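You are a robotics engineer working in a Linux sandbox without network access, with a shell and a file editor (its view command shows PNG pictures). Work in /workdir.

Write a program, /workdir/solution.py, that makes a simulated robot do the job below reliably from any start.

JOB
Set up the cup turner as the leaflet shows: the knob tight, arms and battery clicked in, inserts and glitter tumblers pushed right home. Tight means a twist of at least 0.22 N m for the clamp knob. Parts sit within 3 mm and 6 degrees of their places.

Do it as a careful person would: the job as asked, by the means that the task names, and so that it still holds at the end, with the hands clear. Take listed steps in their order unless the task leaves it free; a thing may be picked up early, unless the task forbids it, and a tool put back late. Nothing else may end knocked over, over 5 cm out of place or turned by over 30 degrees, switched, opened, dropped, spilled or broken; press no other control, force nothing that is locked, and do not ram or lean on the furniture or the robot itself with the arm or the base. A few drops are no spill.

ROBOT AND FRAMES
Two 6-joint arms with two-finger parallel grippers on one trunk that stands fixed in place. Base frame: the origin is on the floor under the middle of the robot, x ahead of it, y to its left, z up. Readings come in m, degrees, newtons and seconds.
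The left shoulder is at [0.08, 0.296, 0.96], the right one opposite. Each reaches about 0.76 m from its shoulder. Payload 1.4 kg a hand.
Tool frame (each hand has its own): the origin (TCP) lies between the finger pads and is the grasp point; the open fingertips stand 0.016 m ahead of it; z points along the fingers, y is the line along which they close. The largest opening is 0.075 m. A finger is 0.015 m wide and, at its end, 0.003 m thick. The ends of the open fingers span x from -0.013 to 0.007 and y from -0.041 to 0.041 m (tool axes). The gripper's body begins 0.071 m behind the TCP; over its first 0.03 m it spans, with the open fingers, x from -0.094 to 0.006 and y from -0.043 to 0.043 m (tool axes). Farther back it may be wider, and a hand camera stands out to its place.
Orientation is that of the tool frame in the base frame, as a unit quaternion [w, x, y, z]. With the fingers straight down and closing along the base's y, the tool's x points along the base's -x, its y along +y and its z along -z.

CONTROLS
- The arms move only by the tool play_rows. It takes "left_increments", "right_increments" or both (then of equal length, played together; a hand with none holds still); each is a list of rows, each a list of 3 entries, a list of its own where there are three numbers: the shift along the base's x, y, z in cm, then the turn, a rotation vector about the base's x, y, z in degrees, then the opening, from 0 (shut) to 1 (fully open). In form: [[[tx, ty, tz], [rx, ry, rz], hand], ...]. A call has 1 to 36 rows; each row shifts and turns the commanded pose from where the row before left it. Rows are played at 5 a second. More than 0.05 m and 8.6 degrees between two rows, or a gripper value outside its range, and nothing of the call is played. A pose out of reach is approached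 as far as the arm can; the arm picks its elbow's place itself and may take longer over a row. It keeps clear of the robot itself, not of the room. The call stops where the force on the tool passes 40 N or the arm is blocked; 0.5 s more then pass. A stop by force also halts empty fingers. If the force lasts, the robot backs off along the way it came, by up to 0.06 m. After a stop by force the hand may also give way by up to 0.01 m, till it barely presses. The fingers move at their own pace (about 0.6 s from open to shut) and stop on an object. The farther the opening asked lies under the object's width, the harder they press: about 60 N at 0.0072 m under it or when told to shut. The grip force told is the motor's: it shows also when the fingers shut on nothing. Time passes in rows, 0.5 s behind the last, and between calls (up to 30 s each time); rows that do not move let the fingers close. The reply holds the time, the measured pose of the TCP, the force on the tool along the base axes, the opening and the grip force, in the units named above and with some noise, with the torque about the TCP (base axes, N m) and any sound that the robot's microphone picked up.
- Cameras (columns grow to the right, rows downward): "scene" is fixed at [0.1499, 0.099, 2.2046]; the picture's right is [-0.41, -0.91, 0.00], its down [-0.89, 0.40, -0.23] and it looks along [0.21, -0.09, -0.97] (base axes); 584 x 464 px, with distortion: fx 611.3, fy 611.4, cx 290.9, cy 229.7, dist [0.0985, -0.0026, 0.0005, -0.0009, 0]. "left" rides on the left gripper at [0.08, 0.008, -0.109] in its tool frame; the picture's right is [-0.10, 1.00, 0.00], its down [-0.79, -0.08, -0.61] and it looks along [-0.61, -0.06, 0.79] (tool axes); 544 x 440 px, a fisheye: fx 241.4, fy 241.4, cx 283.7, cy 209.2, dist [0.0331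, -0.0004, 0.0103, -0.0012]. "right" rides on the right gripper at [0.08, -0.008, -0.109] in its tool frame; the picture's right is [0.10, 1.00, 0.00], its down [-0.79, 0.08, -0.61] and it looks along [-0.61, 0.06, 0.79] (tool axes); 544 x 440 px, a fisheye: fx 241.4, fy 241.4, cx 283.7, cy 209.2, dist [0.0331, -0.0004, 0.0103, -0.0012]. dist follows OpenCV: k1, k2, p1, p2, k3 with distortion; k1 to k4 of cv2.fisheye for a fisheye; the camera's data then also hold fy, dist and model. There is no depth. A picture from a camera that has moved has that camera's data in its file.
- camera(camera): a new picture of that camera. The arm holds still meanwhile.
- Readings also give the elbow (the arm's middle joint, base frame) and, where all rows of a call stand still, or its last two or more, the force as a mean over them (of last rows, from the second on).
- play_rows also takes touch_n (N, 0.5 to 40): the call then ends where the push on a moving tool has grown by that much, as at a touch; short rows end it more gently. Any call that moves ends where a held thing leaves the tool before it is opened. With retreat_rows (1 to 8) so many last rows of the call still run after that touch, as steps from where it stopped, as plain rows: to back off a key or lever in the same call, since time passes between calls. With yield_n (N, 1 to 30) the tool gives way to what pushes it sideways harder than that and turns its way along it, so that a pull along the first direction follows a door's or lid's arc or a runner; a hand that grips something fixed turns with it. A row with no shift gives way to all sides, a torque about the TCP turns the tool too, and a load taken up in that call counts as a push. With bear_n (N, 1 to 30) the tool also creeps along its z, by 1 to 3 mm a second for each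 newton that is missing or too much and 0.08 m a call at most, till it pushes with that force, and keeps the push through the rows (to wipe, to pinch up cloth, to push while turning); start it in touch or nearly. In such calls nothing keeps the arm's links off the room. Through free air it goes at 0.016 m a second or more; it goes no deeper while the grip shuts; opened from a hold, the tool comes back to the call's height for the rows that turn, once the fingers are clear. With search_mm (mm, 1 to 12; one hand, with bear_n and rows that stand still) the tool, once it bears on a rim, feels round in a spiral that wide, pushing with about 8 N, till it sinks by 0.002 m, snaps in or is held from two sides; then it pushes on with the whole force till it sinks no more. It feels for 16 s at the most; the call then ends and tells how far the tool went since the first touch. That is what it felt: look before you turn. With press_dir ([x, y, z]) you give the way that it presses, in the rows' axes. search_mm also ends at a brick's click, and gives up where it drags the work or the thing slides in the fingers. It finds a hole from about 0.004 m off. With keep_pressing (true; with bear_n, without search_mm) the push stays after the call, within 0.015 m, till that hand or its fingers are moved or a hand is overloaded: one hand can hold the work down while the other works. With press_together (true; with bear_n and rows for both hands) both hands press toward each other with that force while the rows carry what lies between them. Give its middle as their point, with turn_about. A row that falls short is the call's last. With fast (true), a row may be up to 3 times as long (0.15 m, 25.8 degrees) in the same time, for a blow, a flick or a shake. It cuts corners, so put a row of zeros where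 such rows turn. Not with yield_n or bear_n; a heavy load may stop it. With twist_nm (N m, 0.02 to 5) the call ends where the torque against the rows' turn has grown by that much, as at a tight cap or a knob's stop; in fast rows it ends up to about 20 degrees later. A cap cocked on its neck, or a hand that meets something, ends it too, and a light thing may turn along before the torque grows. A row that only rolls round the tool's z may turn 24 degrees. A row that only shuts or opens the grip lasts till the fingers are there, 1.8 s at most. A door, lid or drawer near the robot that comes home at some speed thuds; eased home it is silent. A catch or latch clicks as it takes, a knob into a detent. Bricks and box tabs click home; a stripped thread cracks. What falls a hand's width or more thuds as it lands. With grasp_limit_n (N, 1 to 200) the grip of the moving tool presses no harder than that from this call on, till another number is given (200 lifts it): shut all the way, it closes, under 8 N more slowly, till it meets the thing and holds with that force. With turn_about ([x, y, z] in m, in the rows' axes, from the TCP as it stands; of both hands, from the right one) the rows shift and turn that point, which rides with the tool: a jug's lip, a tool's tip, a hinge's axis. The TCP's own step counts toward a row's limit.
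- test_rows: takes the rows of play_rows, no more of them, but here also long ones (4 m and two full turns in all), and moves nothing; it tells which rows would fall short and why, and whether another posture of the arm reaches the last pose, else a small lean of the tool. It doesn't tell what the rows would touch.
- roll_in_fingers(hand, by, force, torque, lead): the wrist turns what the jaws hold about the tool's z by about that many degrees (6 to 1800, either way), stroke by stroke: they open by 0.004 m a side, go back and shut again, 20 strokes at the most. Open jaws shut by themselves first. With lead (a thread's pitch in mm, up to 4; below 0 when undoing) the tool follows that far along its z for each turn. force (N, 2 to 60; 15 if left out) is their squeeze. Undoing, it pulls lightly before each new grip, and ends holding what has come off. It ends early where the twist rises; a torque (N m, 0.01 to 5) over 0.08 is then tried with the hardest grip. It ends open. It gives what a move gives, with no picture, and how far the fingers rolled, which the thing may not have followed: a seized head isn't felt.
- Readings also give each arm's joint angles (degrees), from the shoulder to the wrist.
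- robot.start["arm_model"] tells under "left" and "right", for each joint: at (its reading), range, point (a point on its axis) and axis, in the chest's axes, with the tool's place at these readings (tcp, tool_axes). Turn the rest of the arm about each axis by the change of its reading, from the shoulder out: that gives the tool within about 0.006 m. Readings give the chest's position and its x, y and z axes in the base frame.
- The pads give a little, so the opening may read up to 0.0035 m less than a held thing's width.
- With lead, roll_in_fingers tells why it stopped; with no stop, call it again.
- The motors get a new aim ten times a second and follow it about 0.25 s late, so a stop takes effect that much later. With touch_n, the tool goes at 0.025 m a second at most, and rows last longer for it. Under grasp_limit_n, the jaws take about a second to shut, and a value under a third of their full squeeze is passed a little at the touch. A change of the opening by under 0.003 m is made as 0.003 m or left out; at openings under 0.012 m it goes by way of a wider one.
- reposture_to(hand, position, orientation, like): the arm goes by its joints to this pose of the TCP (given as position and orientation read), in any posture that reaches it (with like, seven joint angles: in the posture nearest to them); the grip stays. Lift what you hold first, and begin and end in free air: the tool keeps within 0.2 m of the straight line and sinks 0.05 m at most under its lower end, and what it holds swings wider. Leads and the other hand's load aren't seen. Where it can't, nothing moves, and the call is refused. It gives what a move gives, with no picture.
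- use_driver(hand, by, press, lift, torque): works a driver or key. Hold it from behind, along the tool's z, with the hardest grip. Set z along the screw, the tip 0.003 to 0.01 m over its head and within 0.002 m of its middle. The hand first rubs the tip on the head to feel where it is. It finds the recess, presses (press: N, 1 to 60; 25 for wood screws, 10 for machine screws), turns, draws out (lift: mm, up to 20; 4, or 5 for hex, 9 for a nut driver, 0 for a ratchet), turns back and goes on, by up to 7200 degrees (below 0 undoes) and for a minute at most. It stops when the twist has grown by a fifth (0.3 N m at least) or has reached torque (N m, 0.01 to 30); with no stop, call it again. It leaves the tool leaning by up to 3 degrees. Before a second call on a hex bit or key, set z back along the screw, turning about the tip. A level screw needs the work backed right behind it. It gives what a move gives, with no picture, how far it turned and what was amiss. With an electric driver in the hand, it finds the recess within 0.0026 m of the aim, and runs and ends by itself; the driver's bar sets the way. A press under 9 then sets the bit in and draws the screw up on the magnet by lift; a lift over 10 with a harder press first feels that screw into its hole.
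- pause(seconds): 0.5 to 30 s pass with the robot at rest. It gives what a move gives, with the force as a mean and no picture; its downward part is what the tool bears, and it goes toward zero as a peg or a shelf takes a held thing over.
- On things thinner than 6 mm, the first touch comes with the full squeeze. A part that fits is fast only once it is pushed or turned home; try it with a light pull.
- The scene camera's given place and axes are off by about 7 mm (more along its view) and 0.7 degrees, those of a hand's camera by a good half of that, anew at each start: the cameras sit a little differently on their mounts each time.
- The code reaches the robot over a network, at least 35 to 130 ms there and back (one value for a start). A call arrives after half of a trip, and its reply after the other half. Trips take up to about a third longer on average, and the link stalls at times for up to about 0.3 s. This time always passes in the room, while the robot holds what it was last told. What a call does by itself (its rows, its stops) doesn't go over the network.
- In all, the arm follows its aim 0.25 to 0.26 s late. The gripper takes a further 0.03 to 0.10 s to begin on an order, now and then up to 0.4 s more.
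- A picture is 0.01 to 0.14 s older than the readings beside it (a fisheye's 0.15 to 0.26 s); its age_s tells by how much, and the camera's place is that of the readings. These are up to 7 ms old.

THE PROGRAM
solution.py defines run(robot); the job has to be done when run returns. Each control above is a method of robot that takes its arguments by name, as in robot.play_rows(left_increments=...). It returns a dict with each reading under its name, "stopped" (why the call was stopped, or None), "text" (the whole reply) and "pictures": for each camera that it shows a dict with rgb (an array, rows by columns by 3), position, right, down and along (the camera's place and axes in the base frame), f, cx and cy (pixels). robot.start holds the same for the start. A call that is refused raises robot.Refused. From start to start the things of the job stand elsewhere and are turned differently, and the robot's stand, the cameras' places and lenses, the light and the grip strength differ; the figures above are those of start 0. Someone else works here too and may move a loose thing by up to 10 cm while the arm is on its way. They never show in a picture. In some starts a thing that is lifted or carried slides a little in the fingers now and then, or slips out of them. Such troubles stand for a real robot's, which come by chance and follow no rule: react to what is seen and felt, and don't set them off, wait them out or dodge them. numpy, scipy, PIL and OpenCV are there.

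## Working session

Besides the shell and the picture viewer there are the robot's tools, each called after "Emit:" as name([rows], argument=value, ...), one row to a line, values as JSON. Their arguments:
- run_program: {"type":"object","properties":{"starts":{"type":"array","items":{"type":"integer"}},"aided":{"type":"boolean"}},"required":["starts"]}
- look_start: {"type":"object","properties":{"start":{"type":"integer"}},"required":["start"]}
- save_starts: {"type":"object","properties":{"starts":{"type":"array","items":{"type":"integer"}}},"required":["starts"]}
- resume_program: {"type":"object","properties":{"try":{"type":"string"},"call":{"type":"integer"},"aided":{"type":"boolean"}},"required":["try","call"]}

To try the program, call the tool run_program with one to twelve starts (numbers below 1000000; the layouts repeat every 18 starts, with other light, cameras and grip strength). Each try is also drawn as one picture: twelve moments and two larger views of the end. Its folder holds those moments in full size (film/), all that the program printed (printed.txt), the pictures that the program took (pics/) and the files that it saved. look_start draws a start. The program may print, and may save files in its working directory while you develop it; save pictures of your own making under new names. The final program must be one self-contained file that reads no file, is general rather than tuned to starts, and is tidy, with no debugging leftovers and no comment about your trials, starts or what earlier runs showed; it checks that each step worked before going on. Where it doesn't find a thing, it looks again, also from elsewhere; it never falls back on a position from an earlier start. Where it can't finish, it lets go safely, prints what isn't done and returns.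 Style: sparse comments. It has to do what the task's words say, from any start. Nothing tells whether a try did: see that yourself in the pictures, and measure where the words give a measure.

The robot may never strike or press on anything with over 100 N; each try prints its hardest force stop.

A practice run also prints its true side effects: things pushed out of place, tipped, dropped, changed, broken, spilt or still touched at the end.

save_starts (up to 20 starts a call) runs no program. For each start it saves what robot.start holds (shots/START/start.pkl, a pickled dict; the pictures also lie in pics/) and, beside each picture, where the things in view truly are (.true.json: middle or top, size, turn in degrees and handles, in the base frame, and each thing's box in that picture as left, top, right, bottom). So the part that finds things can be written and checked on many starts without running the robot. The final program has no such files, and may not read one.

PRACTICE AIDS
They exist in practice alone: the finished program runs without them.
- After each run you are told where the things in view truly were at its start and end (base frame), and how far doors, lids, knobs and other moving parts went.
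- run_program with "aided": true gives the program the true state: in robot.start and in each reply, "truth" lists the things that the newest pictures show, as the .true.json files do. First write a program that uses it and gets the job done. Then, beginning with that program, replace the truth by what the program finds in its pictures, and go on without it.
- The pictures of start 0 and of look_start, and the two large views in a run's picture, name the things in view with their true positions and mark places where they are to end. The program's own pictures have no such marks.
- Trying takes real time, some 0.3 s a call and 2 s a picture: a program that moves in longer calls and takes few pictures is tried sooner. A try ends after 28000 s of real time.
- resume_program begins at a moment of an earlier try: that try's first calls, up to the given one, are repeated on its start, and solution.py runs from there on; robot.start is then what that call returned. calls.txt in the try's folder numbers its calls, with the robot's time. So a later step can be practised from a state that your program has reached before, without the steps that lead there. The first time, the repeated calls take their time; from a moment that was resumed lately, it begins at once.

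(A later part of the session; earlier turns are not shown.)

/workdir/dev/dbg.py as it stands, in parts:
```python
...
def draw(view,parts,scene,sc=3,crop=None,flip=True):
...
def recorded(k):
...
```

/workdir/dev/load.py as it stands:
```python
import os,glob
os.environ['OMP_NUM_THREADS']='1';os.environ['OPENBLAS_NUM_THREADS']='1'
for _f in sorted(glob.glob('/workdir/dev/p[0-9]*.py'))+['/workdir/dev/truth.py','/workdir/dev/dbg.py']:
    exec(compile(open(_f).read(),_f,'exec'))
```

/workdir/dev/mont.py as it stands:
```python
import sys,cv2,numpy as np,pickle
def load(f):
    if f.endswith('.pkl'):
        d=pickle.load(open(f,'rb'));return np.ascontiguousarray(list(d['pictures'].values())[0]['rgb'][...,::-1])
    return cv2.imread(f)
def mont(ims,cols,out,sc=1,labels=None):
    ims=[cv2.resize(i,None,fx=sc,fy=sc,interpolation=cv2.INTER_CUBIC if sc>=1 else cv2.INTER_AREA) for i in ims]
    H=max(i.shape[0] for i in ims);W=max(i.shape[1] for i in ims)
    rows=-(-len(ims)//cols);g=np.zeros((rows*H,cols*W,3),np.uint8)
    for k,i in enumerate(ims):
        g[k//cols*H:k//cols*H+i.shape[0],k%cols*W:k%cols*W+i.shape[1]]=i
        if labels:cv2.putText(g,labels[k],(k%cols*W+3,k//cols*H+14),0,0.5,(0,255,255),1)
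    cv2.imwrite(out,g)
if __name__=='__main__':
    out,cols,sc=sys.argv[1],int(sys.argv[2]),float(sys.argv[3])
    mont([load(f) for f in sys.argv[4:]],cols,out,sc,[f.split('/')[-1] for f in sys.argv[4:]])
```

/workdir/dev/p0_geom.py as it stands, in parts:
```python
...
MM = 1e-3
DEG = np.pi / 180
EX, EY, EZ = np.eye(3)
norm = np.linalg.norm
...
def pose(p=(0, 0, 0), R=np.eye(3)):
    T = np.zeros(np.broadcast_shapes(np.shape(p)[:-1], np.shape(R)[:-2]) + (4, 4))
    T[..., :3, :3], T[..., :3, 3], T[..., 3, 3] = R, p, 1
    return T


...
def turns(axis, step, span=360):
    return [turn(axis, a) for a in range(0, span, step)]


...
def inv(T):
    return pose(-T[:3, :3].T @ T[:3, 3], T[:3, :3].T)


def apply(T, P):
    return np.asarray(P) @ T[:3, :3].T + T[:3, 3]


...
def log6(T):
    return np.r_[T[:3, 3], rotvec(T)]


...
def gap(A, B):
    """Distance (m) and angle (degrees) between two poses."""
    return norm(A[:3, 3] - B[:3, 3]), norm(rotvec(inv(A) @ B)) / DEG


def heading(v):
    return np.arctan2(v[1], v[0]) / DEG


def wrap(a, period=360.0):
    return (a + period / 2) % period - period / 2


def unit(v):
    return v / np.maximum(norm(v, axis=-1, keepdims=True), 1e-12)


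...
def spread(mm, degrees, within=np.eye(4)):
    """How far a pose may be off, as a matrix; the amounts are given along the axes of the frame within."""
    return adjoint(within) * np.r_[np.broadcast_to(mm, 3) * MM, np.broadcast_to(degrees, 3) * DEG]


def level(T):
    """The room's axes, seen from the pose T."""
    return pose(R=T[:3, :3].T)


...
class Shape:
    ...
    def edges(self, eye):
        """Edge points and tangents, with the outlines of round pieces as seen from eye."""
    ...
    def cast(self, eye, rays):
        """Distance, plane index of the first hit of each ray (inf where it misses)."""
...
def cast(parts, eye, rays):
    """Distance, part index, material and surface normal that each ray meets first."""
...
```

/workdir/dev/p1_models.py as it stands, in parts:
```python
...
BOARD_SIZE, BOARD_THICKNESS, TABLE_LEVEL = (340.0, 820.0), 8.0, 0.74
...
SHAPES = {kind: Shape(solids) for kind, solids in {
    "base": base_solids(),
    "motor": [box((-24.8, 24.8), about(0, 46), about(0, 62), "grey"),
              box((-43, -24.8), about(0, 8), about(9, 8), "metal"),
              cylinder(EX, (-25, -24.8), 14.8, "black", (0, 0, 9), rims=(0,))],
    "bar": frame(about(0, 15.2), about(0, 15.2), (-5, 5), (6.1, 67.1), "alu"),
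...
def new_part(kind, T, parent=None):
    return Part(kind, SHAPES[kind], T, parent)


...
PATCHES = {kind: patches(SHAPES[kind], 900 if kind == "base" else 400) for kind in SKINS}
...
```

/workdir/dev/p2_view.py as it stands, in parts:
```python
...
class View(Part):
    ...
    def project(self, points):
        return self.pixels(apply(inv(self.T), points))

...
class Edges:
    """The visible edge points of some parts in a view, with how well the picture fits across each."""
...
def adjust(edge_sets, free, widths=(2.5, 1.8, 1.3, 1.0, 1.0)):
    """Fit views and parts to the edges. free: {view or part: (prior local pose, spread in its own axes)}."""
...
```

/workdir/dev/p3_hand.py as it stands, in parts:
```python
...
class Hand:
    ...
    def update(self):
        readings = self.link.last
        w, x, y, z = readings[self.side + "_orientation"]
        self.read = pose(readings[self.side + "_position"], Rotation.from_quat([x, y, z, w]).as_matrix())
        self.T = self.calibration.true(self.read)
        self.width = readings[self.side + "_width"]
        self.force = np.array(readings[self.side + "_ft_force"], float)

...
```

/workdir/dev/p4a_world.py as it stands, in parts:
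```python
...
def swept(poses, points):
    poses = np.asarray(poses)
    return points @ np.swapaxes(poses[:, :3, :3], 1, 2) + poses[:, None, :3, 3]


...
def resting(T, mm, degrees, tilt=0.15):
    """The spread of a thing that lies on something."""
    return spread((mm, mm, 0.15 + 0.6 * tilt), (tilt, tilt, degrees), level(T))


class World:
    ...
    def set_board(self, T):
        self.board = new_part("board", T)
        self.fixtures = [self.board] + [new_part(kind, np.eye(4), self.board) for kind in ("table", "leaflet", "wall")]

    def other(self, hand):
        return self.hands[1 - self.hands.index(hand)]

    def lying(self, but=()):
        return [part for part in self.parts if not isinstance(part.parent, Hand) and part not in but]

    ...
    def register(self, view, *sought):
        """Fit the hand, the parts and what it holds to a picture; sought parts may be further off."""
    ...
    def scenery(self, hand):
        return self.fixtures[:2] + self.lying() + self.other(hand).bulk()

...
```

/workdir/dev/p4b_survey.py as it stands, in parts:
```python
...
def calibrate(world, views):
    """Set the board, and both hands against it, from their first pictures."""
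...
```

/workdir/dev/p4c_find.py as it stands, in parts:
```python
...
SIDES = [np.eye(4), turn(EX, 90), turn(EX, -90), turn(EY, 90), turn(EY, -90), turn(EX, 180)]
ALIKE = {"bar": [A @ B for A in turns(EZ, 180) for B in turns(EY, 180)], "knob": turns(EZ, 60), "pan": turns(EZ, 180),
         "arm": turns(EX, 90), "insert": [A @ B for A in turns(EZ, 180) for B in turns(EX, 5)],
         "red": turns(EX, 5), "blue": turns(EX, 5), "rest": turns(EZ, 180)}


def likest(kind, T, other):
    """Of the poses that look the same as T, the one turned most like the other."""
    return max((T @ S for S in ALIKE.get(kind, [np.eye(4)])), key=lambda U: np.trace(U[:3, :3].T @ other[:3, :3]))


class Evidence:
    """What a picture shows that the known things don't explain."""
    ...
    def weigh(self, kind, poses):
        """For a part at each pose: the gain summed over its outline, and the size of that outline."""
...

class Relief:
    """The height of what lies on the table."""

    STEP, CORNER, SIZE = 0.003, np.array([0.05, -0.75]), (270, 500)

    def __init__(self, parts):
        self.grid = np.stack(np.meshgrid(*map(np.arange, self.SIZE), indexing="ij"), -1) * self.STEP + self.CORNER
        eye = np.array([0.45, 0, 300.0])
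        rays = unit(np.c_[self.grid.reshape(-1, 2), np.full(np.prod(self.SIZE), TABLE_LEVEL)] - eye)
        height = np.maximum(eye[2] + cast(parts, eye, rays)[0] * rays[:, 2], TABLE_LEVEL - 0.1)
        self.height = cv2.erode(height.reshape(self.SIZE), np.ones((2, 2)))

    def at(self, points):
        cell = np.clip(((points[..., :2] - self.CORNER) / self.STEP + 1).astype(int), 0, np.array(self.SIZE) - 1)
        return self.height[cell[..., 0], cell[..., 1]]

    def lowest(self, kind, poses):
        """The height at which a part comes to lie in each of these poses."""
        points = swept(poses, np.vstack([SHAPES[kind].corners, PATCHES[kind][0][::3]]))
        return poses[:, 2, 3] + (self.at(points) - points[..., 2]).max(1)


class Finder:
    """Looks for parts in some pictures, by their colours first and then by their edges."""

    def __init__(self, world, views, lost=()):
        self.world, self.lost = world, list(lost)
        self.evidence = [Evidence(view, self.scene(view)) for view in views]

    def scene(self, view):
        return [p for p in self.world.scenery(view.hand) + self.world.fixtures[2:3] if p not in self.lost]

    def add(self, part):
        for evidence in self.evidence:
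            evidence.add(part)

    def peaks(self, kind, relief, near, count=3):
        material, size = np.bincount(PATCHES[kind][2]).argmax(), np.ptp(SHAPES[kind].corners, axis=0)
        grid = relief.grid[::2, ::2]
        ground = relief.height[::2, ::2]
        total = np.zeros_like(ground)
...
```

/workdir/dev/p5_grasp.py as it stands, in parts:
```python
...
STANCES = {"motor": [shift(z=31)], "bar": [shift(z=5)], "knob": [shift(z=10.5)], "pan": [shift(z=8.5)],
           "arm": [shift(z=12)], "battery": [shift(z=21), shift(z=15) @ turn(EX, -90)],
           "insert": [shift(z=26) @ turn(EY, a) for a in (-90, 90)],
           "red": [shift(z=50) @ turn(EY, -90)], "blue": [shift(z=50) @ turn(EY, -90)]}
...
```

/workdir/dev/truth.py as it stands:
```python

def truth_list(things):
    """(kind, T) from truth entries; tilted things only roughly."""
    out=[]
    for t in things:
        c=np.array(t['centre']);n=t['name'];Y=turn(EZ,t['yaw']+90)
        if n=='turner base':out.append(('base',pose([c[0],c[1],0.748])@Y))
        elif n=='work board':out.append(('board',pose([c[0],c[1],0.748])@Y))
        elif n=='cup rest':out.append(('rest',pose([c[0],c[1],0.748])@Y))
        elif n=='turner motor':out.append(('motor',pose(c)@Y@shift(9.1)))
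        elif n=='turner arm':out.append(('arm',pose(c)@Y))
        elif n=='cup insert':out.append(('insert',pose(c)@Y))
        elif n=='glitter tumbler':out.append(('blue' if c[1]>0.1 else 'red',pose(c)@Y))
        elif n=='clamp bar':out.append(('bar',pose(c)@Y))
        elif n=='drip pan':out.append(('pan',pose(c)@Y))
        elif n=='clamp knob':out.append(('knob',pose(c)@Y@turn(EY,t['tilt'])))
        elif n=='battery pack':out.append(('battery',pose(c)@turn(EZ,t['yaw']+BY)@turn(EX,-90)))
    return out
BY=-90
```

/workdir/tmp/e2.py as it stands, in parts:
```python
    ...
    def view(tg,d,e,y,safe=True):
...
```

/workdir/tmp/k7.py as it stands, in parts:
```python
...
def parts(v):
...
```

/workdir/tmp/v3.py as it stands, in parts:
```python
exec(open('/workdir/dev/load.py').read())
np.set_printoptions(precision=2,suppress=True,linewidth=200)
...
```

```bash
cd /workdir && python3 dev/mont.py tmp/a.png 1 0.6 tmp/s108.png tmp/s114.png && cat tmp/tab.py | head -30 && python3 tmp/tab.py | cut -c1-260 | head -60
```

```text
import json,pickle,numpy as np
for i in range(18):
    th={}
    for c in ['scene','left','right']:
        for t in json.load(open(f'shots/{i}/pics/000_{c}.true.json'))['things']:
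            k=(t['name'],tuple(t['centre']))
            if k not in th: th[k]=t
    b=[t for k,t in th.items() if k[0]=='turner base']
    w=[t for k,t in th.items() if k[0]=='work board']
    s=pickle.load(open(f'shots/{i}/start.pkl','rb'))
    if not w:
        ins=[t for k,t in th.items() if k[0]=='turner arm']
        yaw=ins[0]['yaw']; a=np.radians(yaw+90)
        c=np.mean([t['centre'] for t in ins],0)+0.073*np.array([np.cos(a),np.sin(a),0])
        w=[dict(centre=list(c.round(3)),yaw=yaw,foot_top_z=[0,ins[0]['foot_top_z'][0]])]
    print('start',i,'board',np.array(w[0]['centre']),w[0]['yaw'],'base',b[0]['centre'] if b else None,b[0]['yaw'] if b else None, 'L',s['left_position'],'R',s['right_position'],'cam',s['pictures']['scene']['position'])
    c=np.array(w[0]['centre']);a=np.radians(w[0]['yaw']+90)
    R=np.array([[np.cos(a),np.sin(a)],[-np.sin(a),np.cos(a)]])
    out=[]
    for k,t in sorted(th.items()):
        if k[0] in('work board',): continue
        p=R@(np.array(t['centre'][:2])-c[:2])
        if k[0] in ('cup insert','glitter tumbler','cup rest','turner arm'): continue
        out.append('%s(%.0f,%.0f,%.0f y%d t%d)'%(k[0].split()[-1],p[0]*1000,p[1]*1000,1000*(t['centre'][2]-w[0]['foot_top_z'][1]),(t['yaw']-w[0]['yaw']+180)%360-180,t['tilt']))
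    if i>3:print('   ',' '.join(out))
start 0 board [0.511 0.105 0.744] -88.0 base [0.526, 0.105, 0.807] -88.0 L [0.3185, 0.2332, 0.9747] R [0.2823, -0.4336, 0.9742] cam [0.1499 0.099  2.2046]
start 1 board [0.367 0.047 0.744] -90.0 base [0.382, 0.047, 0.807] -90.0 L [0.3089, 0.1298, 0.9744] R [0.302, -0.1417, 0.9748] cam [0.1939 0.2452 1.8679]
start 2 board [0.421 0.    0.744] -88.0 base [0.427, 0.028, 0.807] -88.0 L [0.3129, 0.1163, 0.9757] R [0.2508, -0.1103, 1.0254] cam [ 0.08   -0.1687  1.7894]
start 3 board [0.513 0.016 0.744] -91.0 base [0.528, 0.016, 0.807] -91.0 L [0.2651, 0.4527, 1.0092] R [0.3033, -0.1418, 0.9746] cam [0.1873 0.2398 1.7939]
start 4 board [0.445 0.116 0.76 ] -90.0 base [0.459, 0.116, 0.807] -90.0 L [0.2016, 0.5187, 0.9751] R [0.3002, -0.392, 0.9711] cam [0.0488 0.1609 1.8176]
    pack(162,-322,15 y96 t90) bar(-160,170,5 y-4 t0) knob(-167,-26,10 y-27 t0) pan(-105,-405,8 y-136 t0) pan(39,383,8 y-38 t0) base(14,0,59 y0 t0) motor(65,-169,31 y90 t90) motor(80,185,31 y0 t90)
start 5 board [0.41  0.027 0.76 ] -90.0 base [0.424, 0.026, 0.807] -90.0 L [0.2982, 0.1506, 0.9964] R [0.3096, -0.1248, 0.9968] cam [0.1405 0.2044 1.8833]
    pack(-140,-381,15 y88 t90) bar(-131,45,5 y0 t0) knob(-200,-104,7 y166 t90) pan(48,399,8 y69 t0) pan(91,-412,8 y119 t8) base(14,-1,59 y0 t0) motor(63,-170,31 y90 t90) motor(81,184,31 y0 t90)
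start 6 board [0.466 0.135 0.76 ] -92.0 base [0.495, 0.166, 0.807] 176.0 L [0.2626, 0.294, 0.9755] R [0.3091, -0.367, 0.9724] cam [ 0.2436 -0.1018  1.852 ]
    pack(-6,-354,15 y83 t90) bar(-177,106,3 y-173 t17) knob(-195,-194,7 y2 t90) pan(-166,-46,8 y-104 t0) pan(-127,400,8 y-82 t0) base(28,32,59 y-92 t0) motor(66,-168,31 y90 t90) motor(81,186,31 y0 t90)
start 7 board [0.463 0.104 0.744] -88.0 base [0.478, 0.105, 0.807] -88.0 L [0.3051, 0.2499, 0.9742] R [0.2861, -0.4187, 0.9737] cam [0.2157 0.0367 1.8578]
    pack(-41,-417,14 y0 t85) bar(-129,46,5 y0 t0) knob(-194,-97,2 y-72 t0) pan(22,389,8 y-171 t0) pan(170,-340,8 y-120 t9) base(15,0,59 y0 t0) motor(64,-169,31 y90 t90) motor(82,184,31 y0 t90)
start 8 board [0.411 0.065 0.744] -91.0 base [0.426, 0.065, 0.807] -91.0 L [0.3005, 0.1465, 0.9746] R [0.2657, -0.0652, 0.9746] cam [ 0.1954 -0.0381  1.9266]
    pack(143,-188,15 y107 t90) bar(-131,44,5 y0 t0) knob(-189,-133,6 y-35 t58) pan(-151,-365,8 y7 t0) pan(-74,417,8 y100 t8) base(15,0,59 y0 t0) motor(66,-169,31 y90 t90) motor(80,185,31 y0 t90)
start 9 board [0.397 0.045 0.76 ] -91.0 base [0.432, 0.08, 0.807] -176.0 L [0.3301, 0.2174, 0.9754] R [0.3171, -0.1073, 0.9758] cam [0.0258 0.8569 1.2707]
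    pack(175,-282,13 y90 t110) bar(-130,45,5 y0 t0) knob(-161,-65,10 y-168 t0) pan(34,-391,8 y147 t0) pan(33,393,8 y88 t0) base(34,36,59 y-85 t0) motor(64,-171,31 y90 t90) motor(82,183,31 y0 t90)
start 10 board [ 0.517 -0.024  0.744] -90.0 base [0.532, -0.024, 0.807] -90.0 L [0.3148, 0.113, 0.9746] R [0.2453, -0.4815, 1.0121] cam [0.1936 0.1402 2.2147]
    pack(-189,-249,12 y-90 t81) bar(-130,45,5 y0 t0) knob(-120,-121,10 y165 t0) pan(-85,426,7 y-29 t7) pan(156,-353,8 y-89 t0) base(15,0,59 y0 t0) motor(64,-169,31 y90 t90) motor(81,184,31 y0 t90)
start 11 board [0.41  0.092 0.744] -90.0 base [0.442, 0.114, 0.807] 89.0 L [0.3228, 0.2277, 0.9755] R [0.2882, -0.4217, 0.9733] cam [ 0.1614 -0.0084  1.8779]
    pack(127,-200,15 y117 t90) bar(-160,35,5 y165 t0) knob(-142,-78,10 y151 t0) pan(-9,413,8 y95 t8) pan(179,-386,7 y-99 t11) base(32,22,59 y179 t0) motor(65,-169,31 y90 t90) motor(81,185,31 y0 t90)
start 12 board [0.468 0.064 0.744] -93.0 base [0.483, 0.063, 0.807] -93.0 L [0.2998, 0.1466, 1.0224] R [0.2779, -0.4389, 0.972] cam [-0.0216  0.0307  2.1748]
    pack(138,-354,15 y105 t90) bar(-131,45,5 y0 t0) knob(-164,-63,10 y77 t0) pan(7,-380,8 y-92 t0) pan(45,416,8 y-94 t8) base(15,-0,59 y0 t0) motor(65,-169,31 y90 t90) motor(81,185,31 y0 t90)
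start 13 board [0.373 0.022 0.744] -91.0 base [0.442, 0.019, 0.807] 176.0 L [0.3023, 0.1418, 1.0125] R [0.2953, -0.1551, 0.999] cam [ 0.1918 -0.2919  1.8654]
    pack(162,-316,15 y94 t90) bar(-168,88,5 y-7 t0) knob(-152,-112,10 y-71 t0) pan(5,389,8 y38 t0) pan(137,-416,8 y-11 t11) base(69,-2,59 y-93 t0) motor(66,-169,31 y90 t90) motor(80,185,31 y0 t90)
start 14 board [0.471 0.071 0.76 ] -89.0 base [0.476, 0.086, 0.807] 86.0 L [0.3403, 0.1998, 0.9755] R [0.3211, -0.0927, 0.9756] cam [0.1897 0.299  1.7766]
    pack(13,-362,15 y36 t90) bar(-163,30,5 y-18 t0) knob(-169,-137,10 y-122 t0) pan(57,400,8 y170 t0) pan(168,-180,8 y-88 t0) base(5,15,59 y175 t0) motor(64,-169,31 y90 t90) motor(82,185,31 y0 t90)
start 15 board [0.418 0.044 0.744] -89.0 base [0.433, 0.044, 0.807] -89.0 L [0.3058, 0.1367, 0.9745] R [0.3213, -0.0924, 0.9743] cam [0.0726 0.7542 1.4508]
    pack(-176,-188,13 y-90 t96) bar(-130,44,5 y0 t0) knob(-109,-113,10 y-174 t0) pan(-35,-417,8 y92 t8) pan(23,390,8 y38 t0) base(15,-0,59 y0 t0) motor(66,-168,31 y90 t90) motor(79,186,31 y0 t90)
start 16 board [0.496 0.073 0.744] -90.0 base [0.511, 0.073, 0.807] -90.0 L [0.2947, 0.1587, 0.9748] R [0.2747, -0.4417, 1.0083] cam [0.0969 0.1074 2.2001]
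    pack(140,-339,15 y107 t90) bar(-130,45,5 y0 t0) knob(-158,-127,10 y-87 t0) pan(-85,-394,8 y65 t0) pan(-80,412,8 y-147 t9) base(15,0,59 y0 t0) motor(64,-169,31 y90 t90) motor(82,184,31 y0 t90)
start 17 board [ 0.509 -0.028  0.744] -89.0 base [0.524, -0.027, 0.807] -89.0 L [0.3203, 0.0934, 0.9747] R [0.3046, -0.1371, 0.9975] cam [0.1586 0.8608 1.0823]
    pack(129,-187,15 y112 t90) bar(-132,70,5 y178 t0) knob(-182,0,2 y158 t0) pan(-115,-390,8 y-110 t0) pan(-75,407,8 y145 t0) base(15,1,59 y0 t0) motor(66,-168,31 y90 t90) motor(79,186,31 y0 t90)
```

View /workdir/tmp/a.png

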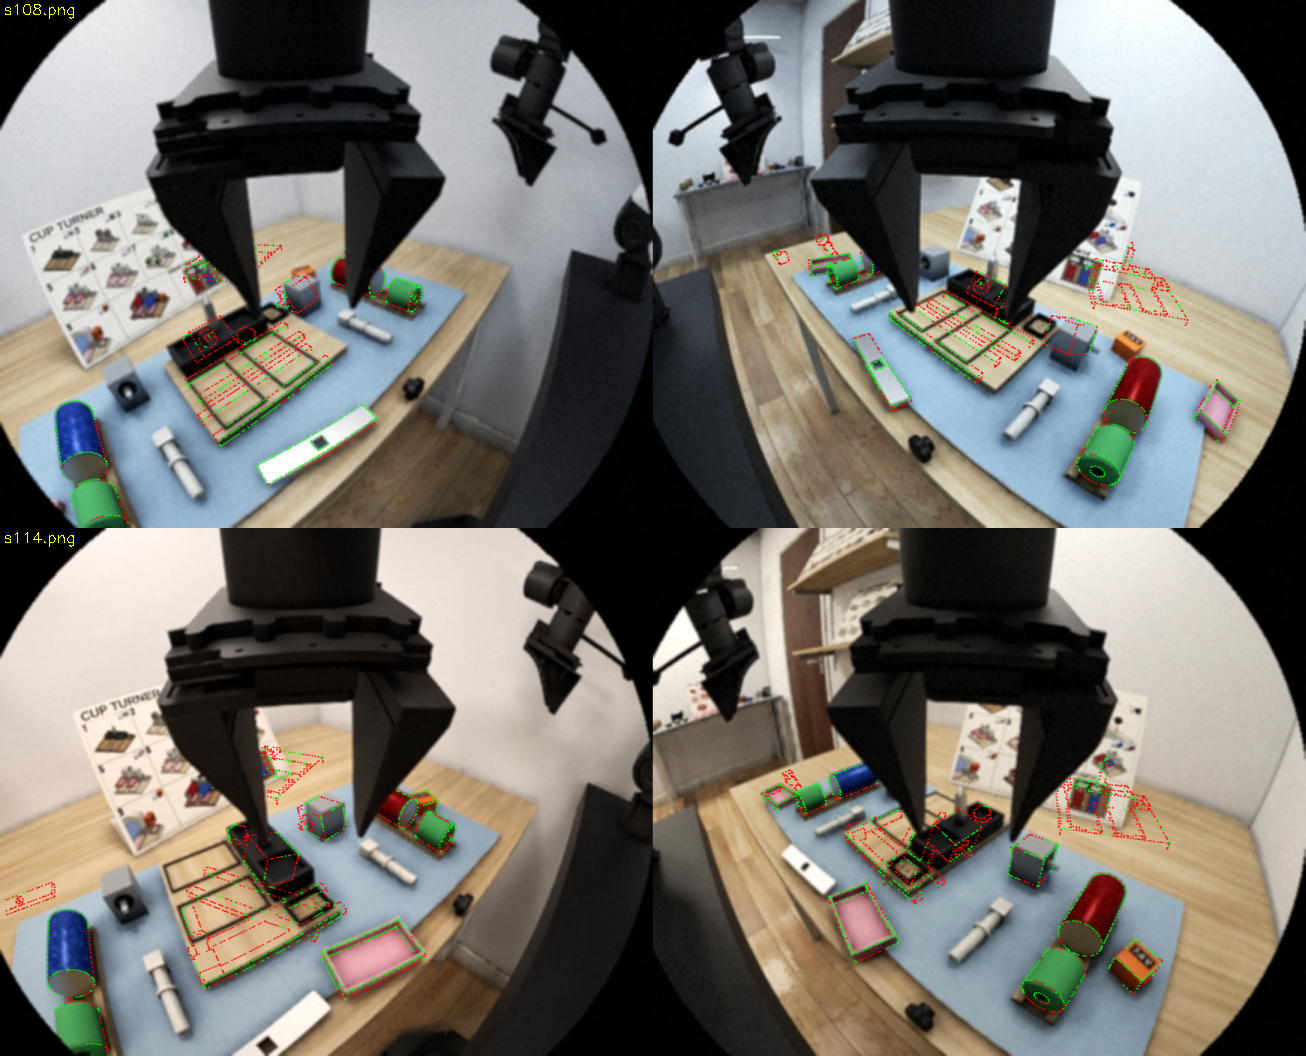

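```bash
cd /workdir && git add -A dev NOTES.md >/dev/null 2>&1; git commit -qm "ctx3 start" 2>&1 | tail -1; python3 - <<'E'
import re
s=open('dev/p4c_find.py').read()
i=s.index('class Relief:')
s=s[:i]+'''class Relief:
    """The height of what lies on the table."""

    STEP, CORNER, SIZE = 0.003, np.array([0.05, -0.75]), (270, 500)

    def __init__(self, parts):
        self.grid = np.stack(np.meshgrid(*map(np.arange, self.SIZE), indexing="ij"), -1) * self.STEP + self.CORNER
        self.height = np.full(self.SIZE, TABLE_LEVEL - 0.1)
        for part in parts:
            self.add(part)

    def add(self, part):
        eye = np.r_[part.T[:2, 3], 300.0]
        rays = unit(np.c_[self.grid.reshape(-1, 2), np.full(np.prod(self.SIZE), TABLE_LEVEL)] - eye)
        height = np.maximum(eye[2] + cast([part], eye, rays)[0] * rays[:, 2], 0)
        self.height = np.maximum(self.height, cv2.erode(height.reshape(self.SIZE), np.ones((2, 2))))

    def at(self, points):
        cell = np.clip(((points[..., :2] - self.CORNER) / self.STEP + 1).astype(int), 0, np.array(self.SIZE) - 1)
        return self.height[cell[..., 0], cell[..., 1]]

    def lowest(self, kind, poses):
        """The height at which a part comes to lie in each of these poses."""
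        points = swept(poses, np.vstack([SHAPES[kind].corners, PATCHES[kind][0][::3]]))
        return poses[:, 2, 3] + (self.at(points) - points[..., 2]).max(1)


class Finder:
    """Looks for parts in some pictures, by their colours first and then by their edges."""

    def __init__(self, world, views, lost=()):
        self.world, self.lost = world, list(lost)
        self.evidence = [Evidence(view, self.scene(view)) for view in views]
        self.floor = Relief(world.fixtures[:2])
        self.relief = copy.copy(self.floor)
        for part in world.lying(self.lost):
            self.relief.add(part)

    def scene(self, view):
        return [p for p in self.world.scenery(view.hand) + self.world.fixtures[2:3] if p not in self.lost]

    def add(self, part):
        for known in self.evidence + [self.relief]:
            known.add(part)

    def peaks(self, kind, relief, near, count=3):
        points, _, materials = PATCHES[kind]
        material = np.bincount(materials).argmax()
        size = np.sort(np.ptp(points[materials == material], axis=0))
        grid, ground = relief.grid[::2, ::2], relief.height[::2, ::2]
        total = np.zeros_like(ground)
        for share in (0.5, 0.9):
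            gain, seen = np.swapaxes([e.gain(np.dstack([grid, ground + share * size[0]]), material) for e in self.evidence], 0, 1)
            total += (gain * seen).sum(0) / (seen.sum(0) + 1)
        total = cv2.GaussianBlur(total, (0, 0), np.sqrt(size[1] * size[2]) / 5 / (2 * relief.STEP))
        total[(ground < TABLE_LEVEL - 0.01) | (apply(inv(self.world.board.T), np.dstack([grid, ground]))[..., 0] > 0.22)] = -9
        if near is not None:
            total -= 2 * (norm(grid - near[:2], axis=-1) / 0.2) ** 4
        found = []
        for _ in range(count):
            k = np.unravel_index(total.argmax(), total.shape)
            if not found or total[k] > max(0.3 * best, 0):
                best = total[k] if not found else best
                found.append(np.r_[grid[k], ground[k]])
            total[norm(grid - grid[k], axis=-1) < 0.5 * size[2] + 0.015] = -9
        return found

    def climb(self, kind, relief, evidence, poses, scales):
        """Shake each pose into one that explains the pictures better; gives them with their values, best first."""
        rng, size, tilts = np.random.default_rng(0), SHAPES[kind].radius, kind not in FLAT
        for scale in scales:
            amounts = scale * rng.uniform(0.2, 1, (len(poses), 14, 1)) * (np.arange(14) > 0)[:, None]
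            shifts, turned = (rng.normal(size=(len(poses), 14, 3)) * amounts * s
                              for s in (0.25 * size, (0.15 * tilts, 0.15 * tilts, 0.3)))
            turned[:, :7, :2] = 0
            tried = pose((poses[:, None, :3, 3] + shifts).reshape(-1, 3),
                         Rotation.from_rotvec(turned.reshape(-1, 3)).as_matrix() @ poses[:, :3, :3].repeat(14, 0))
            floor = relief.lowest(kind, tried)
            tried[:, 2, 3] = np.clip(tried[:, 2, 3] - shifts[..., 2].ravel() * (scale > 0.5), floor, floor + 0.008 * tilts)
            gain, outline = np.sum([e.weigh(kind, tried) for e in evidence], 0)
            lifted = tried[:, 2, 3] - floor + 0.7 * (tried[:, 2, 3] - TABLE_LEVEL)
            values = (gain / (outline.mean() + 1e-6) - 4 * lifted).reshape(-1, 14)
            poses, value = tried.reshape(-1, 14, 4, 4)[np.arange(len(poses)), values.argmax(1)], values.max(1)
        return poses[np.argsort(-value)], np.sort(value)[::-1]

    def judge(self, kind, T, evidence):
        """Fit the edges of a part at about T; gives how well it is borne out (over 1 if right), and the pose."""
        part, tilt = new_part(kind, T), 0.1 if kind in FLAT else 4.0
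        prior = {part: (T, spread((3, 3, 0.5 * tilt), (tilt, tilt, 6), level(T)))}
        scenes = [self.scene(e.view) + [part] for e in evidence]
        for reach, widths in ((6, (4, 3, 2)), (4, (1.8, 1.3, 1, 1))):
            edge_sets = [Edges(e.view, [part], scene, reach) for e, scene in zip(evidence, scenes)]
            adjust(edge_sets, prior, widths)
        counts = [edges.count for edges in edge_sets]
        quality = np.dot([edges.quality() for edges in edge_sets], counts) / (sum(counts) + 10)
        gain, outline = np.sum([e.weigh(kind, part.T[None]) for e in evidence], 0)[:, 0]
        return quality + gain / (outline + 1e-3), part.T

    def find(self, kind, near=None, before=None):
        """The merit and pose of the likeliest such part; before is how it stood when last seen."""
        relief = self.floor if kind in FLAT else self.relief
        before = STANCES.get(kind, SIDES)[0] if before is None else before
        turned = distinct(kind, [Y @ S for S in SIDES[:1 if kind in FLAT else 6] for Y in turns(EZ, 20)], 15)
        spots = []
        for peak in self.peaks(kind, relief, near):
            outlines = [e.weigh(kind, pose(peak + 0.02 * EZ)[None])[1][0] for e in self.evidence]
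            evidence = [self.evidence[k] for k in np.argsort(outlines)[::-1][:4]]
            poses, values = self.climb(kind, relief, evidence[:3], pose(peak - EZ, turned[:, :3, :3]), (1, 0.7))
            spots.append((values[0], evidence, poses))
        found = [(0.0, before)]
        for value, evidence, poses in spots:
            if value > max(0, max(spot[0] for spot in spots) - 0.25):
                poses = self.climb(kind, relief, evidence, distinct(kind, poses, 35)[:24], (0.7, 0.5, 0.35))[0]
                poses = distinct(kind, poses, 35)
                usual = [T for T in poses[5:] if stands_like(kind, T, before)][:3]
                poses = self.climb(kind, relief, evidence, np.array(list(poses[:5]) + usual), (0.35, 0.25, 0.2, 0.15, 0.1))[0]
                found += [self.judge(kind, T, evidence) for T in poses]
        self.found = found
        merit, T = max(found, key=lambda f: f[0] + 0.06 * stands_like(kind, f[1], before))
        return merit, likest(kind, T, before)
'''
s=s.replace('''def likest(kind, T, other):
    """Of the poses that look the same as T, the one turned most like the other."""
    return max((T @ S for S in ALIKE.get(kind, [np.eye(4)])), key=lambda U: np.trace(U[:3, :3].T @ other[:3, :3]))
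''','''FLAT = ("base", "rest")


def twins(kind, T):
    return T @ np.array(ALIKE.get(kind, [np.eye(4)]))


def likest(kind, T, other):
    """Of the poses that look the same as T, the one turned most like the other."""
    same = twins(kind, T)
    return same[(same[:, :3, :3] * other[:3, :3]).sum((1, 2)).argmax()]


def stands_like(kind, T, other):
    return (twins(kind, T)[:, 2, :3] @ other[2, :3]).max() > 0.9


def distinct(kind, poses, degrees):
    kept = []
    for T in poses:
        if not kept or np.einsum("aij,bij->ab", twins(kind, T)[:, :3, :3], np.array(kept)[:, :3, :3]).max() < 1 + 2 * np.cos(degrees * DEG):
            kept.append(T)
    return np.array(kept)
''').replace('"rest": turns(EZ, 180)}\n\n\nFLAT','"rest": turns(EZ, 180)}\nFLAT')
open('dev/p4c_find.py','w').write(s)
E
cat > tmp/v4.py <<'E'
exec(open('/workdir/dev/load.py').read())
np.set_printoptions(precision=2,suppress=True,linewidth=200)
def cal(k):
    w,views,th=recorded(k);f=f'tmp/cal{k}.pkl'
    if os.path.exists(f):
        B,hs=pickle.load(open(f,'rb'));w.set_board(B)
        for h,(m,c) in zip(w.hands,hs):h.mount=m;h.calibration.__dict__.update(c)
        for v in views:w.register(v)
    else:
        calibrate(w,views);pickle.dump((w.board.T,[(h.mount,{a:b for a,b in h.calibration.__dict__.items() if a!='linkage'}) for h in w.hands]),open(f,'wb'))
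    return w,views,th
def report(w,th,p,m):
    tl=truth_list(th);B=[T for kk,T in tl if kk=='board'][0]
    U=B@inv(w.board.T)@p.T;cand=[(T,t) for t in th for kk,T in truth_list([t]) if kk==p.kind];G,t=min(cand,key=lambda G:gap(G[0],U)[0]);d,a=gap(likest(p.kind,U,G),G)
    if p.kind in('pan','bar','knob'):
        a=abs(np.degrees(np.arccos(np.clip(abs(U[2,2]) if p.kind=='bar' else U[2,2],-1,1)))-t['tilt'])+(abs(wrap(heading(U[:3,0])-heading(G[:3,0]),180)) if p.kind!='knob' else 0)
    if p.kind=='battery' and abs(t['tilt']-90)>2:a=abs(a-abs(t['tilt']-90))
    return '%s %.2f'%(p.kind[:3],m)+(' !%.0f/%.0f'%(d*1e3,a) if d>.003 or a>4 else '')
if __name__=='__main__':
  for k in map(int,sys.argv[1:]):
    w,views,th=cal(k);t0=time.time();F=Finder(w,views);out=[]
    for kind in 'base red blue insert insert pan pan battery rest rest motor motor bar arm arm knob'.split():
        m,T=F.find(kind,before=STANCES[kind][1] if kind=='battery' else np.eye(4));p=new_part(kind,T);p.slack=resting(T,1.5,2,2);w.parts.append(p);F.add(p)
        if kind=='base':
            p.slack=resting(T,2,1)
            for v in views:w.register(v)
            F=Finder(w,views)
        out.append(report(w,th,p,m))
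    print(k,'|'.join(out),'%.0fs'%(time.time()-t0),flush=True)
    cv2.imwrite(f'tmp/s{k}.png',np.hstack([draw(views[j],w.parts,w.scenery(views[j].hand),2) for j in(1,6)]))
E
(python3 tmp/v4.py 108 113 115 > tmp/o1.txt 2>&1 &) ; python3 tmp/v4.py 111 114 116; sleep 5; cat tmp/o1.txt
```

```text
bash: line 134: git: command not found
111 bas 1.40|red 1.42|blu 1.36|ins 1.34|ins 1.31|pan 1.45|pan 1.43|bat 1.10 !3/42|res 0.93|res 0.34 !28/0|mot 1.35|mot 1.10 !1/180|bar 1.51|arm 1.39|arm 0.69 !21/4|kno 1.14 42s
114 bas 1.13|red 1.42|blu 1.44|ins 1.27|ins 1.19|pan 1.48|pan 1.34|bat 1.04 !3/14|res 1.00|res 0.62|mot 1.17|mot 0.98 !1/180|bar 0.96 !21/96|arm 1.49|arm 1.28|kno 0.79 35s
116 bas 0.90|red 1.48|blu 1.47|ins 1.32|ins 1.26|pan 1.47|pan 1.39|bat 0.88 !1/55|res 0.67 !18/0|res 0.62 !20/0|mot 1.14|mot 1.10 !3/180|bar 0.76 !695/95|arm 1.02 !128/87|arm 1.40|kno 1.13 !2/4 31s
108 bas 1.28|red 1.38|blu 1.40|ins 1.33|ins 1.23|pan 1.40 !5/1|pan 1.35 !6/4|bat 0.57 !2/6|res 0.94|res 0.66|mot 1.02|mot 0.76 !0/179|bar 1.49 !3/3|arm 1.29|arm 1.18|kno 1.16 38s
113 bas 1.01|red 1.50|blu 1.47|ins 1.34|ins 1.28|pan 1.48|pan 1.36 !3/1|bat 1.22 !3/134|res 1.03|res 0.98|mot 1.26|mot 1.16 !1/179|bar 1.47 !2/12|arm 1.45|arm 1.42|kno 0.94 34s
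115 bas 1.11|red 1.46|blu 1.43 !3/1|ins 1.30|ins 1.30|pan 1.51|pan 1.42 !3/3|bat 1.32 !2/102|res 0.85|res 0.78|mot 1.19|mot 0.95 !1/179|bar 1.57|arm 1.36|arm 1.31|kno 1.15 !3/5 32s
```

```bash
cd /workdir && mkdir -p bak && cp -r dev bak/dev_a && python3 dev/mont.py tmp/a.png 1 0.75 tmp/s116.png tmp/s111.png
```

```text
(no output)
```

View /workdir/tmp/a.png

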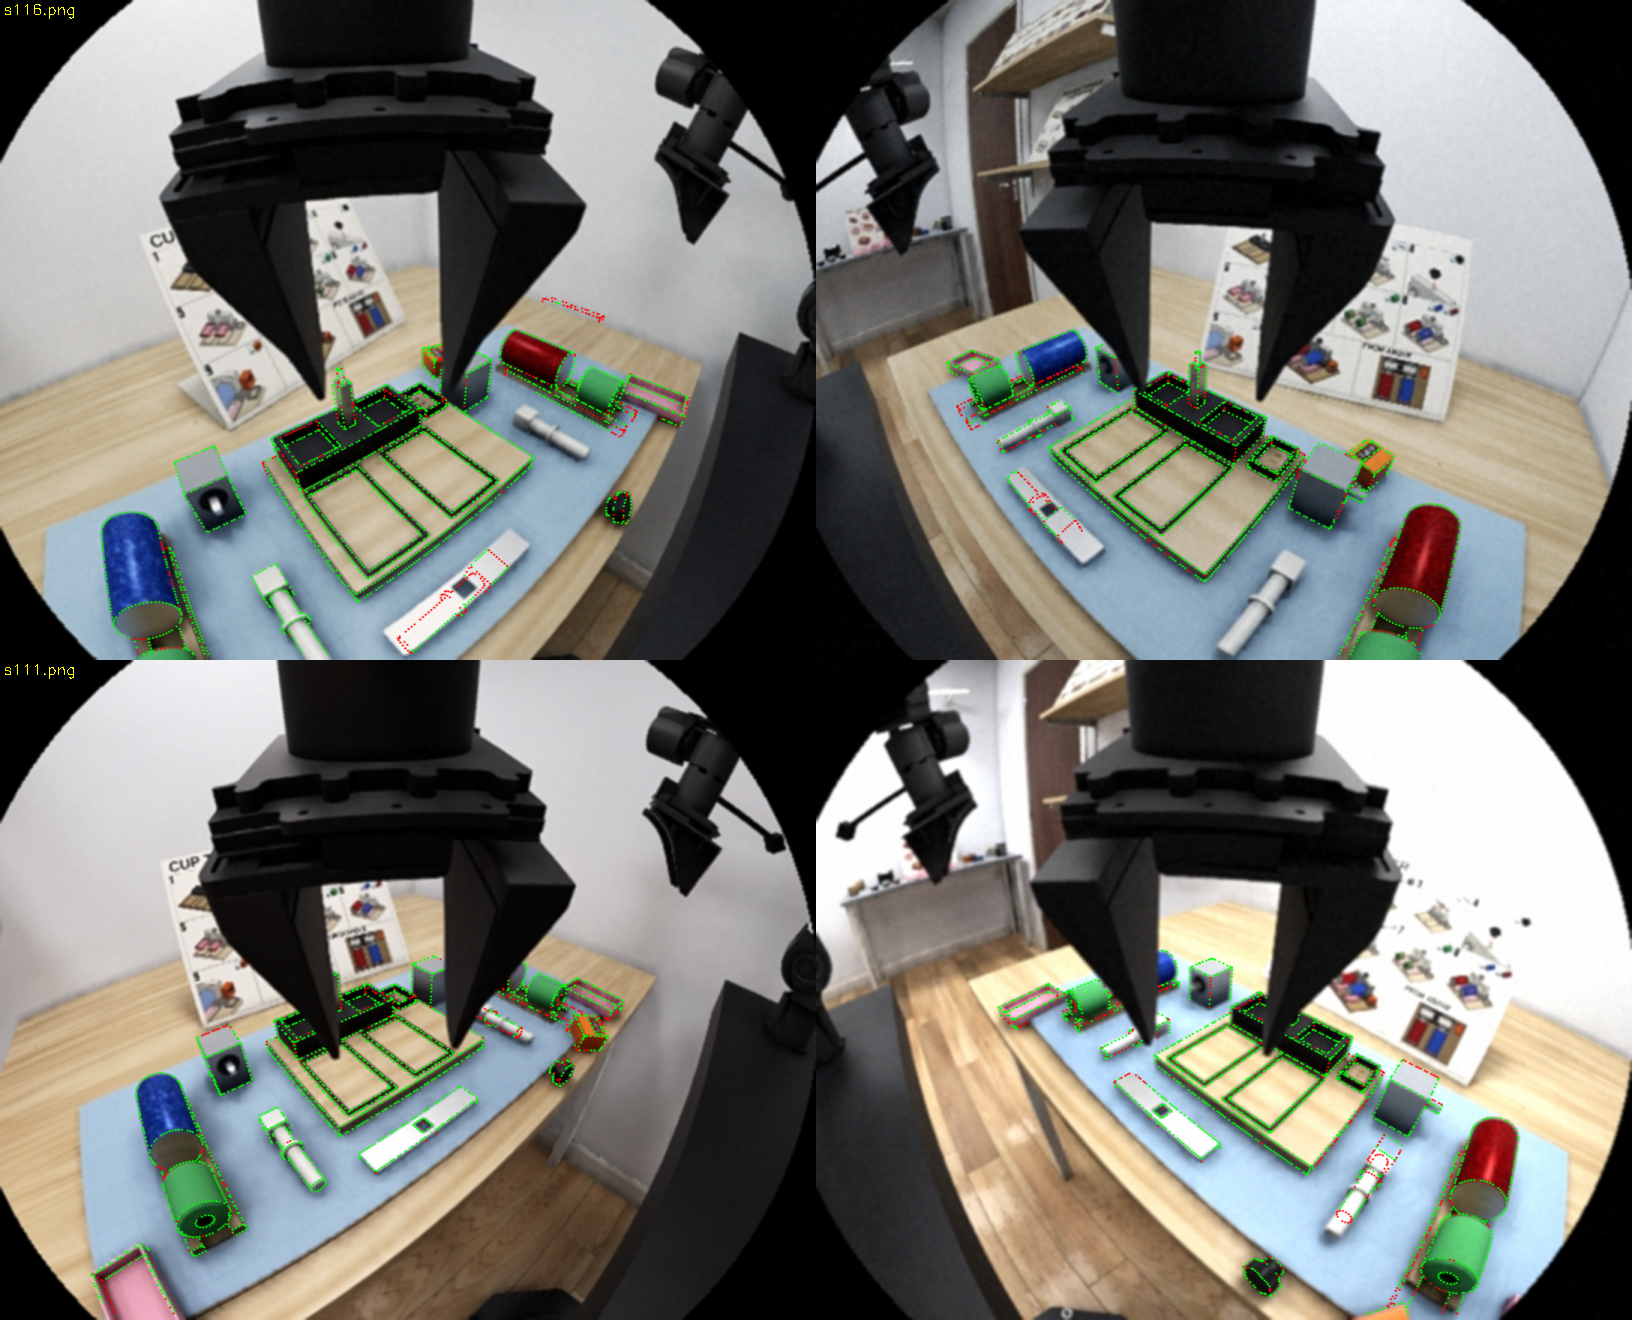

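```bash
cd /workdir && cat > tmp/v5.py <<'E'
import sys
exec(open('/workdir/tmp/v4.py').read().split("if __name__")[0])
def crop(v,p,scene,sc=6,r=None):
    uv=v.project(apply(p.T,p.shape.corners));c=uv.mean(0);r=45
    x0,y0=[int(np.clip(c[i]-r,0,(544,440)[i]-2*r)) for i in(0,1)]
    return draw(v,[p],scene,sc,(x0,y0,x0+2*r,y0+2*r))
ims=[]
for a in sys.argv[1:]:
    k,kind=a.split(':');w,views,th=cal(int(k));tl=truth_list(th);B=[T for kk,T in tl if kk=='board'][0]
    C=w.board.T@inv(B)
    G=min([C@T for kk,T in tl if kk==kind],key=lambda T:T[1,3])
    for kk,T in tl:
        if kk!='board' and gap(C@T,G)[0]>.01 and not any(p.kind==kk and gap(p.T,C@T)[0]<.02 for p in w.parts):p=new_part(kk,C@T);p.slack=resting(p.T,1,1);w.parts.append(p)
    for v in views:w.register(v)
    F=Finder(w,views);m,T=F.find(kind,before=STANCES[kind][1] if kind=='battery' else np.eye(4))
    o=[e.weigh(kind,G[None]) for e in F.evidence];ev=[F.evidence[j] for j in np.argsort([-x[1][0] for x in o])[:4]]
    print(a,'truth',F.judge(kind,G,ev)[0].round(2),'colour',np.array([x[0][0]/(x[1][0]+1e-9) for x in o]))
    print('  ',['%.2f %s'%(mm,np.round(log6(inv(G)@likest(kind,U,G))/np.r_[[MM]*3,[DEG]*3]).astype(int)) for mm,U in sorted(F.found,key=lambda f:-f[0])[:5]])
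    p=new_part(kind,T)
    ims.append(np.hstack([crop(e.view,p,w.scenery(e.view.hand)+[p],4) for e in ev]))
cv2.imwrite('tmp/a.png',np.vstack(ims))
E
python3 tmp/v5.py 116:motor 116:bar 113:battery 111:arm
```

```text
116:motor truth 1.24 colour [0.63 0.55 0.65 0.65 0.01 0.4  0.62 0.69 0.3  0.52]
   ['1.24 [-1  0  0  0  0  0]', '1.19 [  -1    0    0 -180   -1    0]', '1.17 [ -1   0   0   0 180   0]', '1.14 [ -1   0   0   0   0 180]', '1.04 [-1 -1  1  0 -1 94]']
116:bar truth 1.32 colour [0.5  0.76 0.   0.59 0.51 0.48 0.7  0.   0.7  0.  ]
   ['1.42 [ 2  0  2  1 -9  0]', '0.86 [  1  14  16   2 -83   0]', '0.78 [ 284 -632    6   62   59  -66]', '0.68 [ 264 -650   -9    6    6  -89]', '0.44 [ 287 -661  -17   19   10  -71]']
113:battery truth 0.24 colour [ 0.51  0.47  0.    0.45  0.   -0.11  0.    0.64  0.    0.14]
   ['1.26 [   1   -1    3    3 -134    3]', '1.11 [   0    1    2 -165    1   71]', '1.03 [   0   -1    2 -163   -8   67]', '1.01 [  1   1   2  71  -1 164]', '1.00 [  -1    0    2   66    2 -167]']
111:arm truth 1.5 colour [0.6  0.69 0.73 0.53 0.21 0.63 0.85 0.89 0.75 0.69]
   ['1.49 [-1  1  1  1  1  0]', '1.01 [  0   0   1  -1 175  -6]', '0.93 [   2    0    1    1 -128 -125]', '0.82 [18  1  1  3 -1  0]', '0.12 [ 23   6  41 -16  81  -4]']
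```

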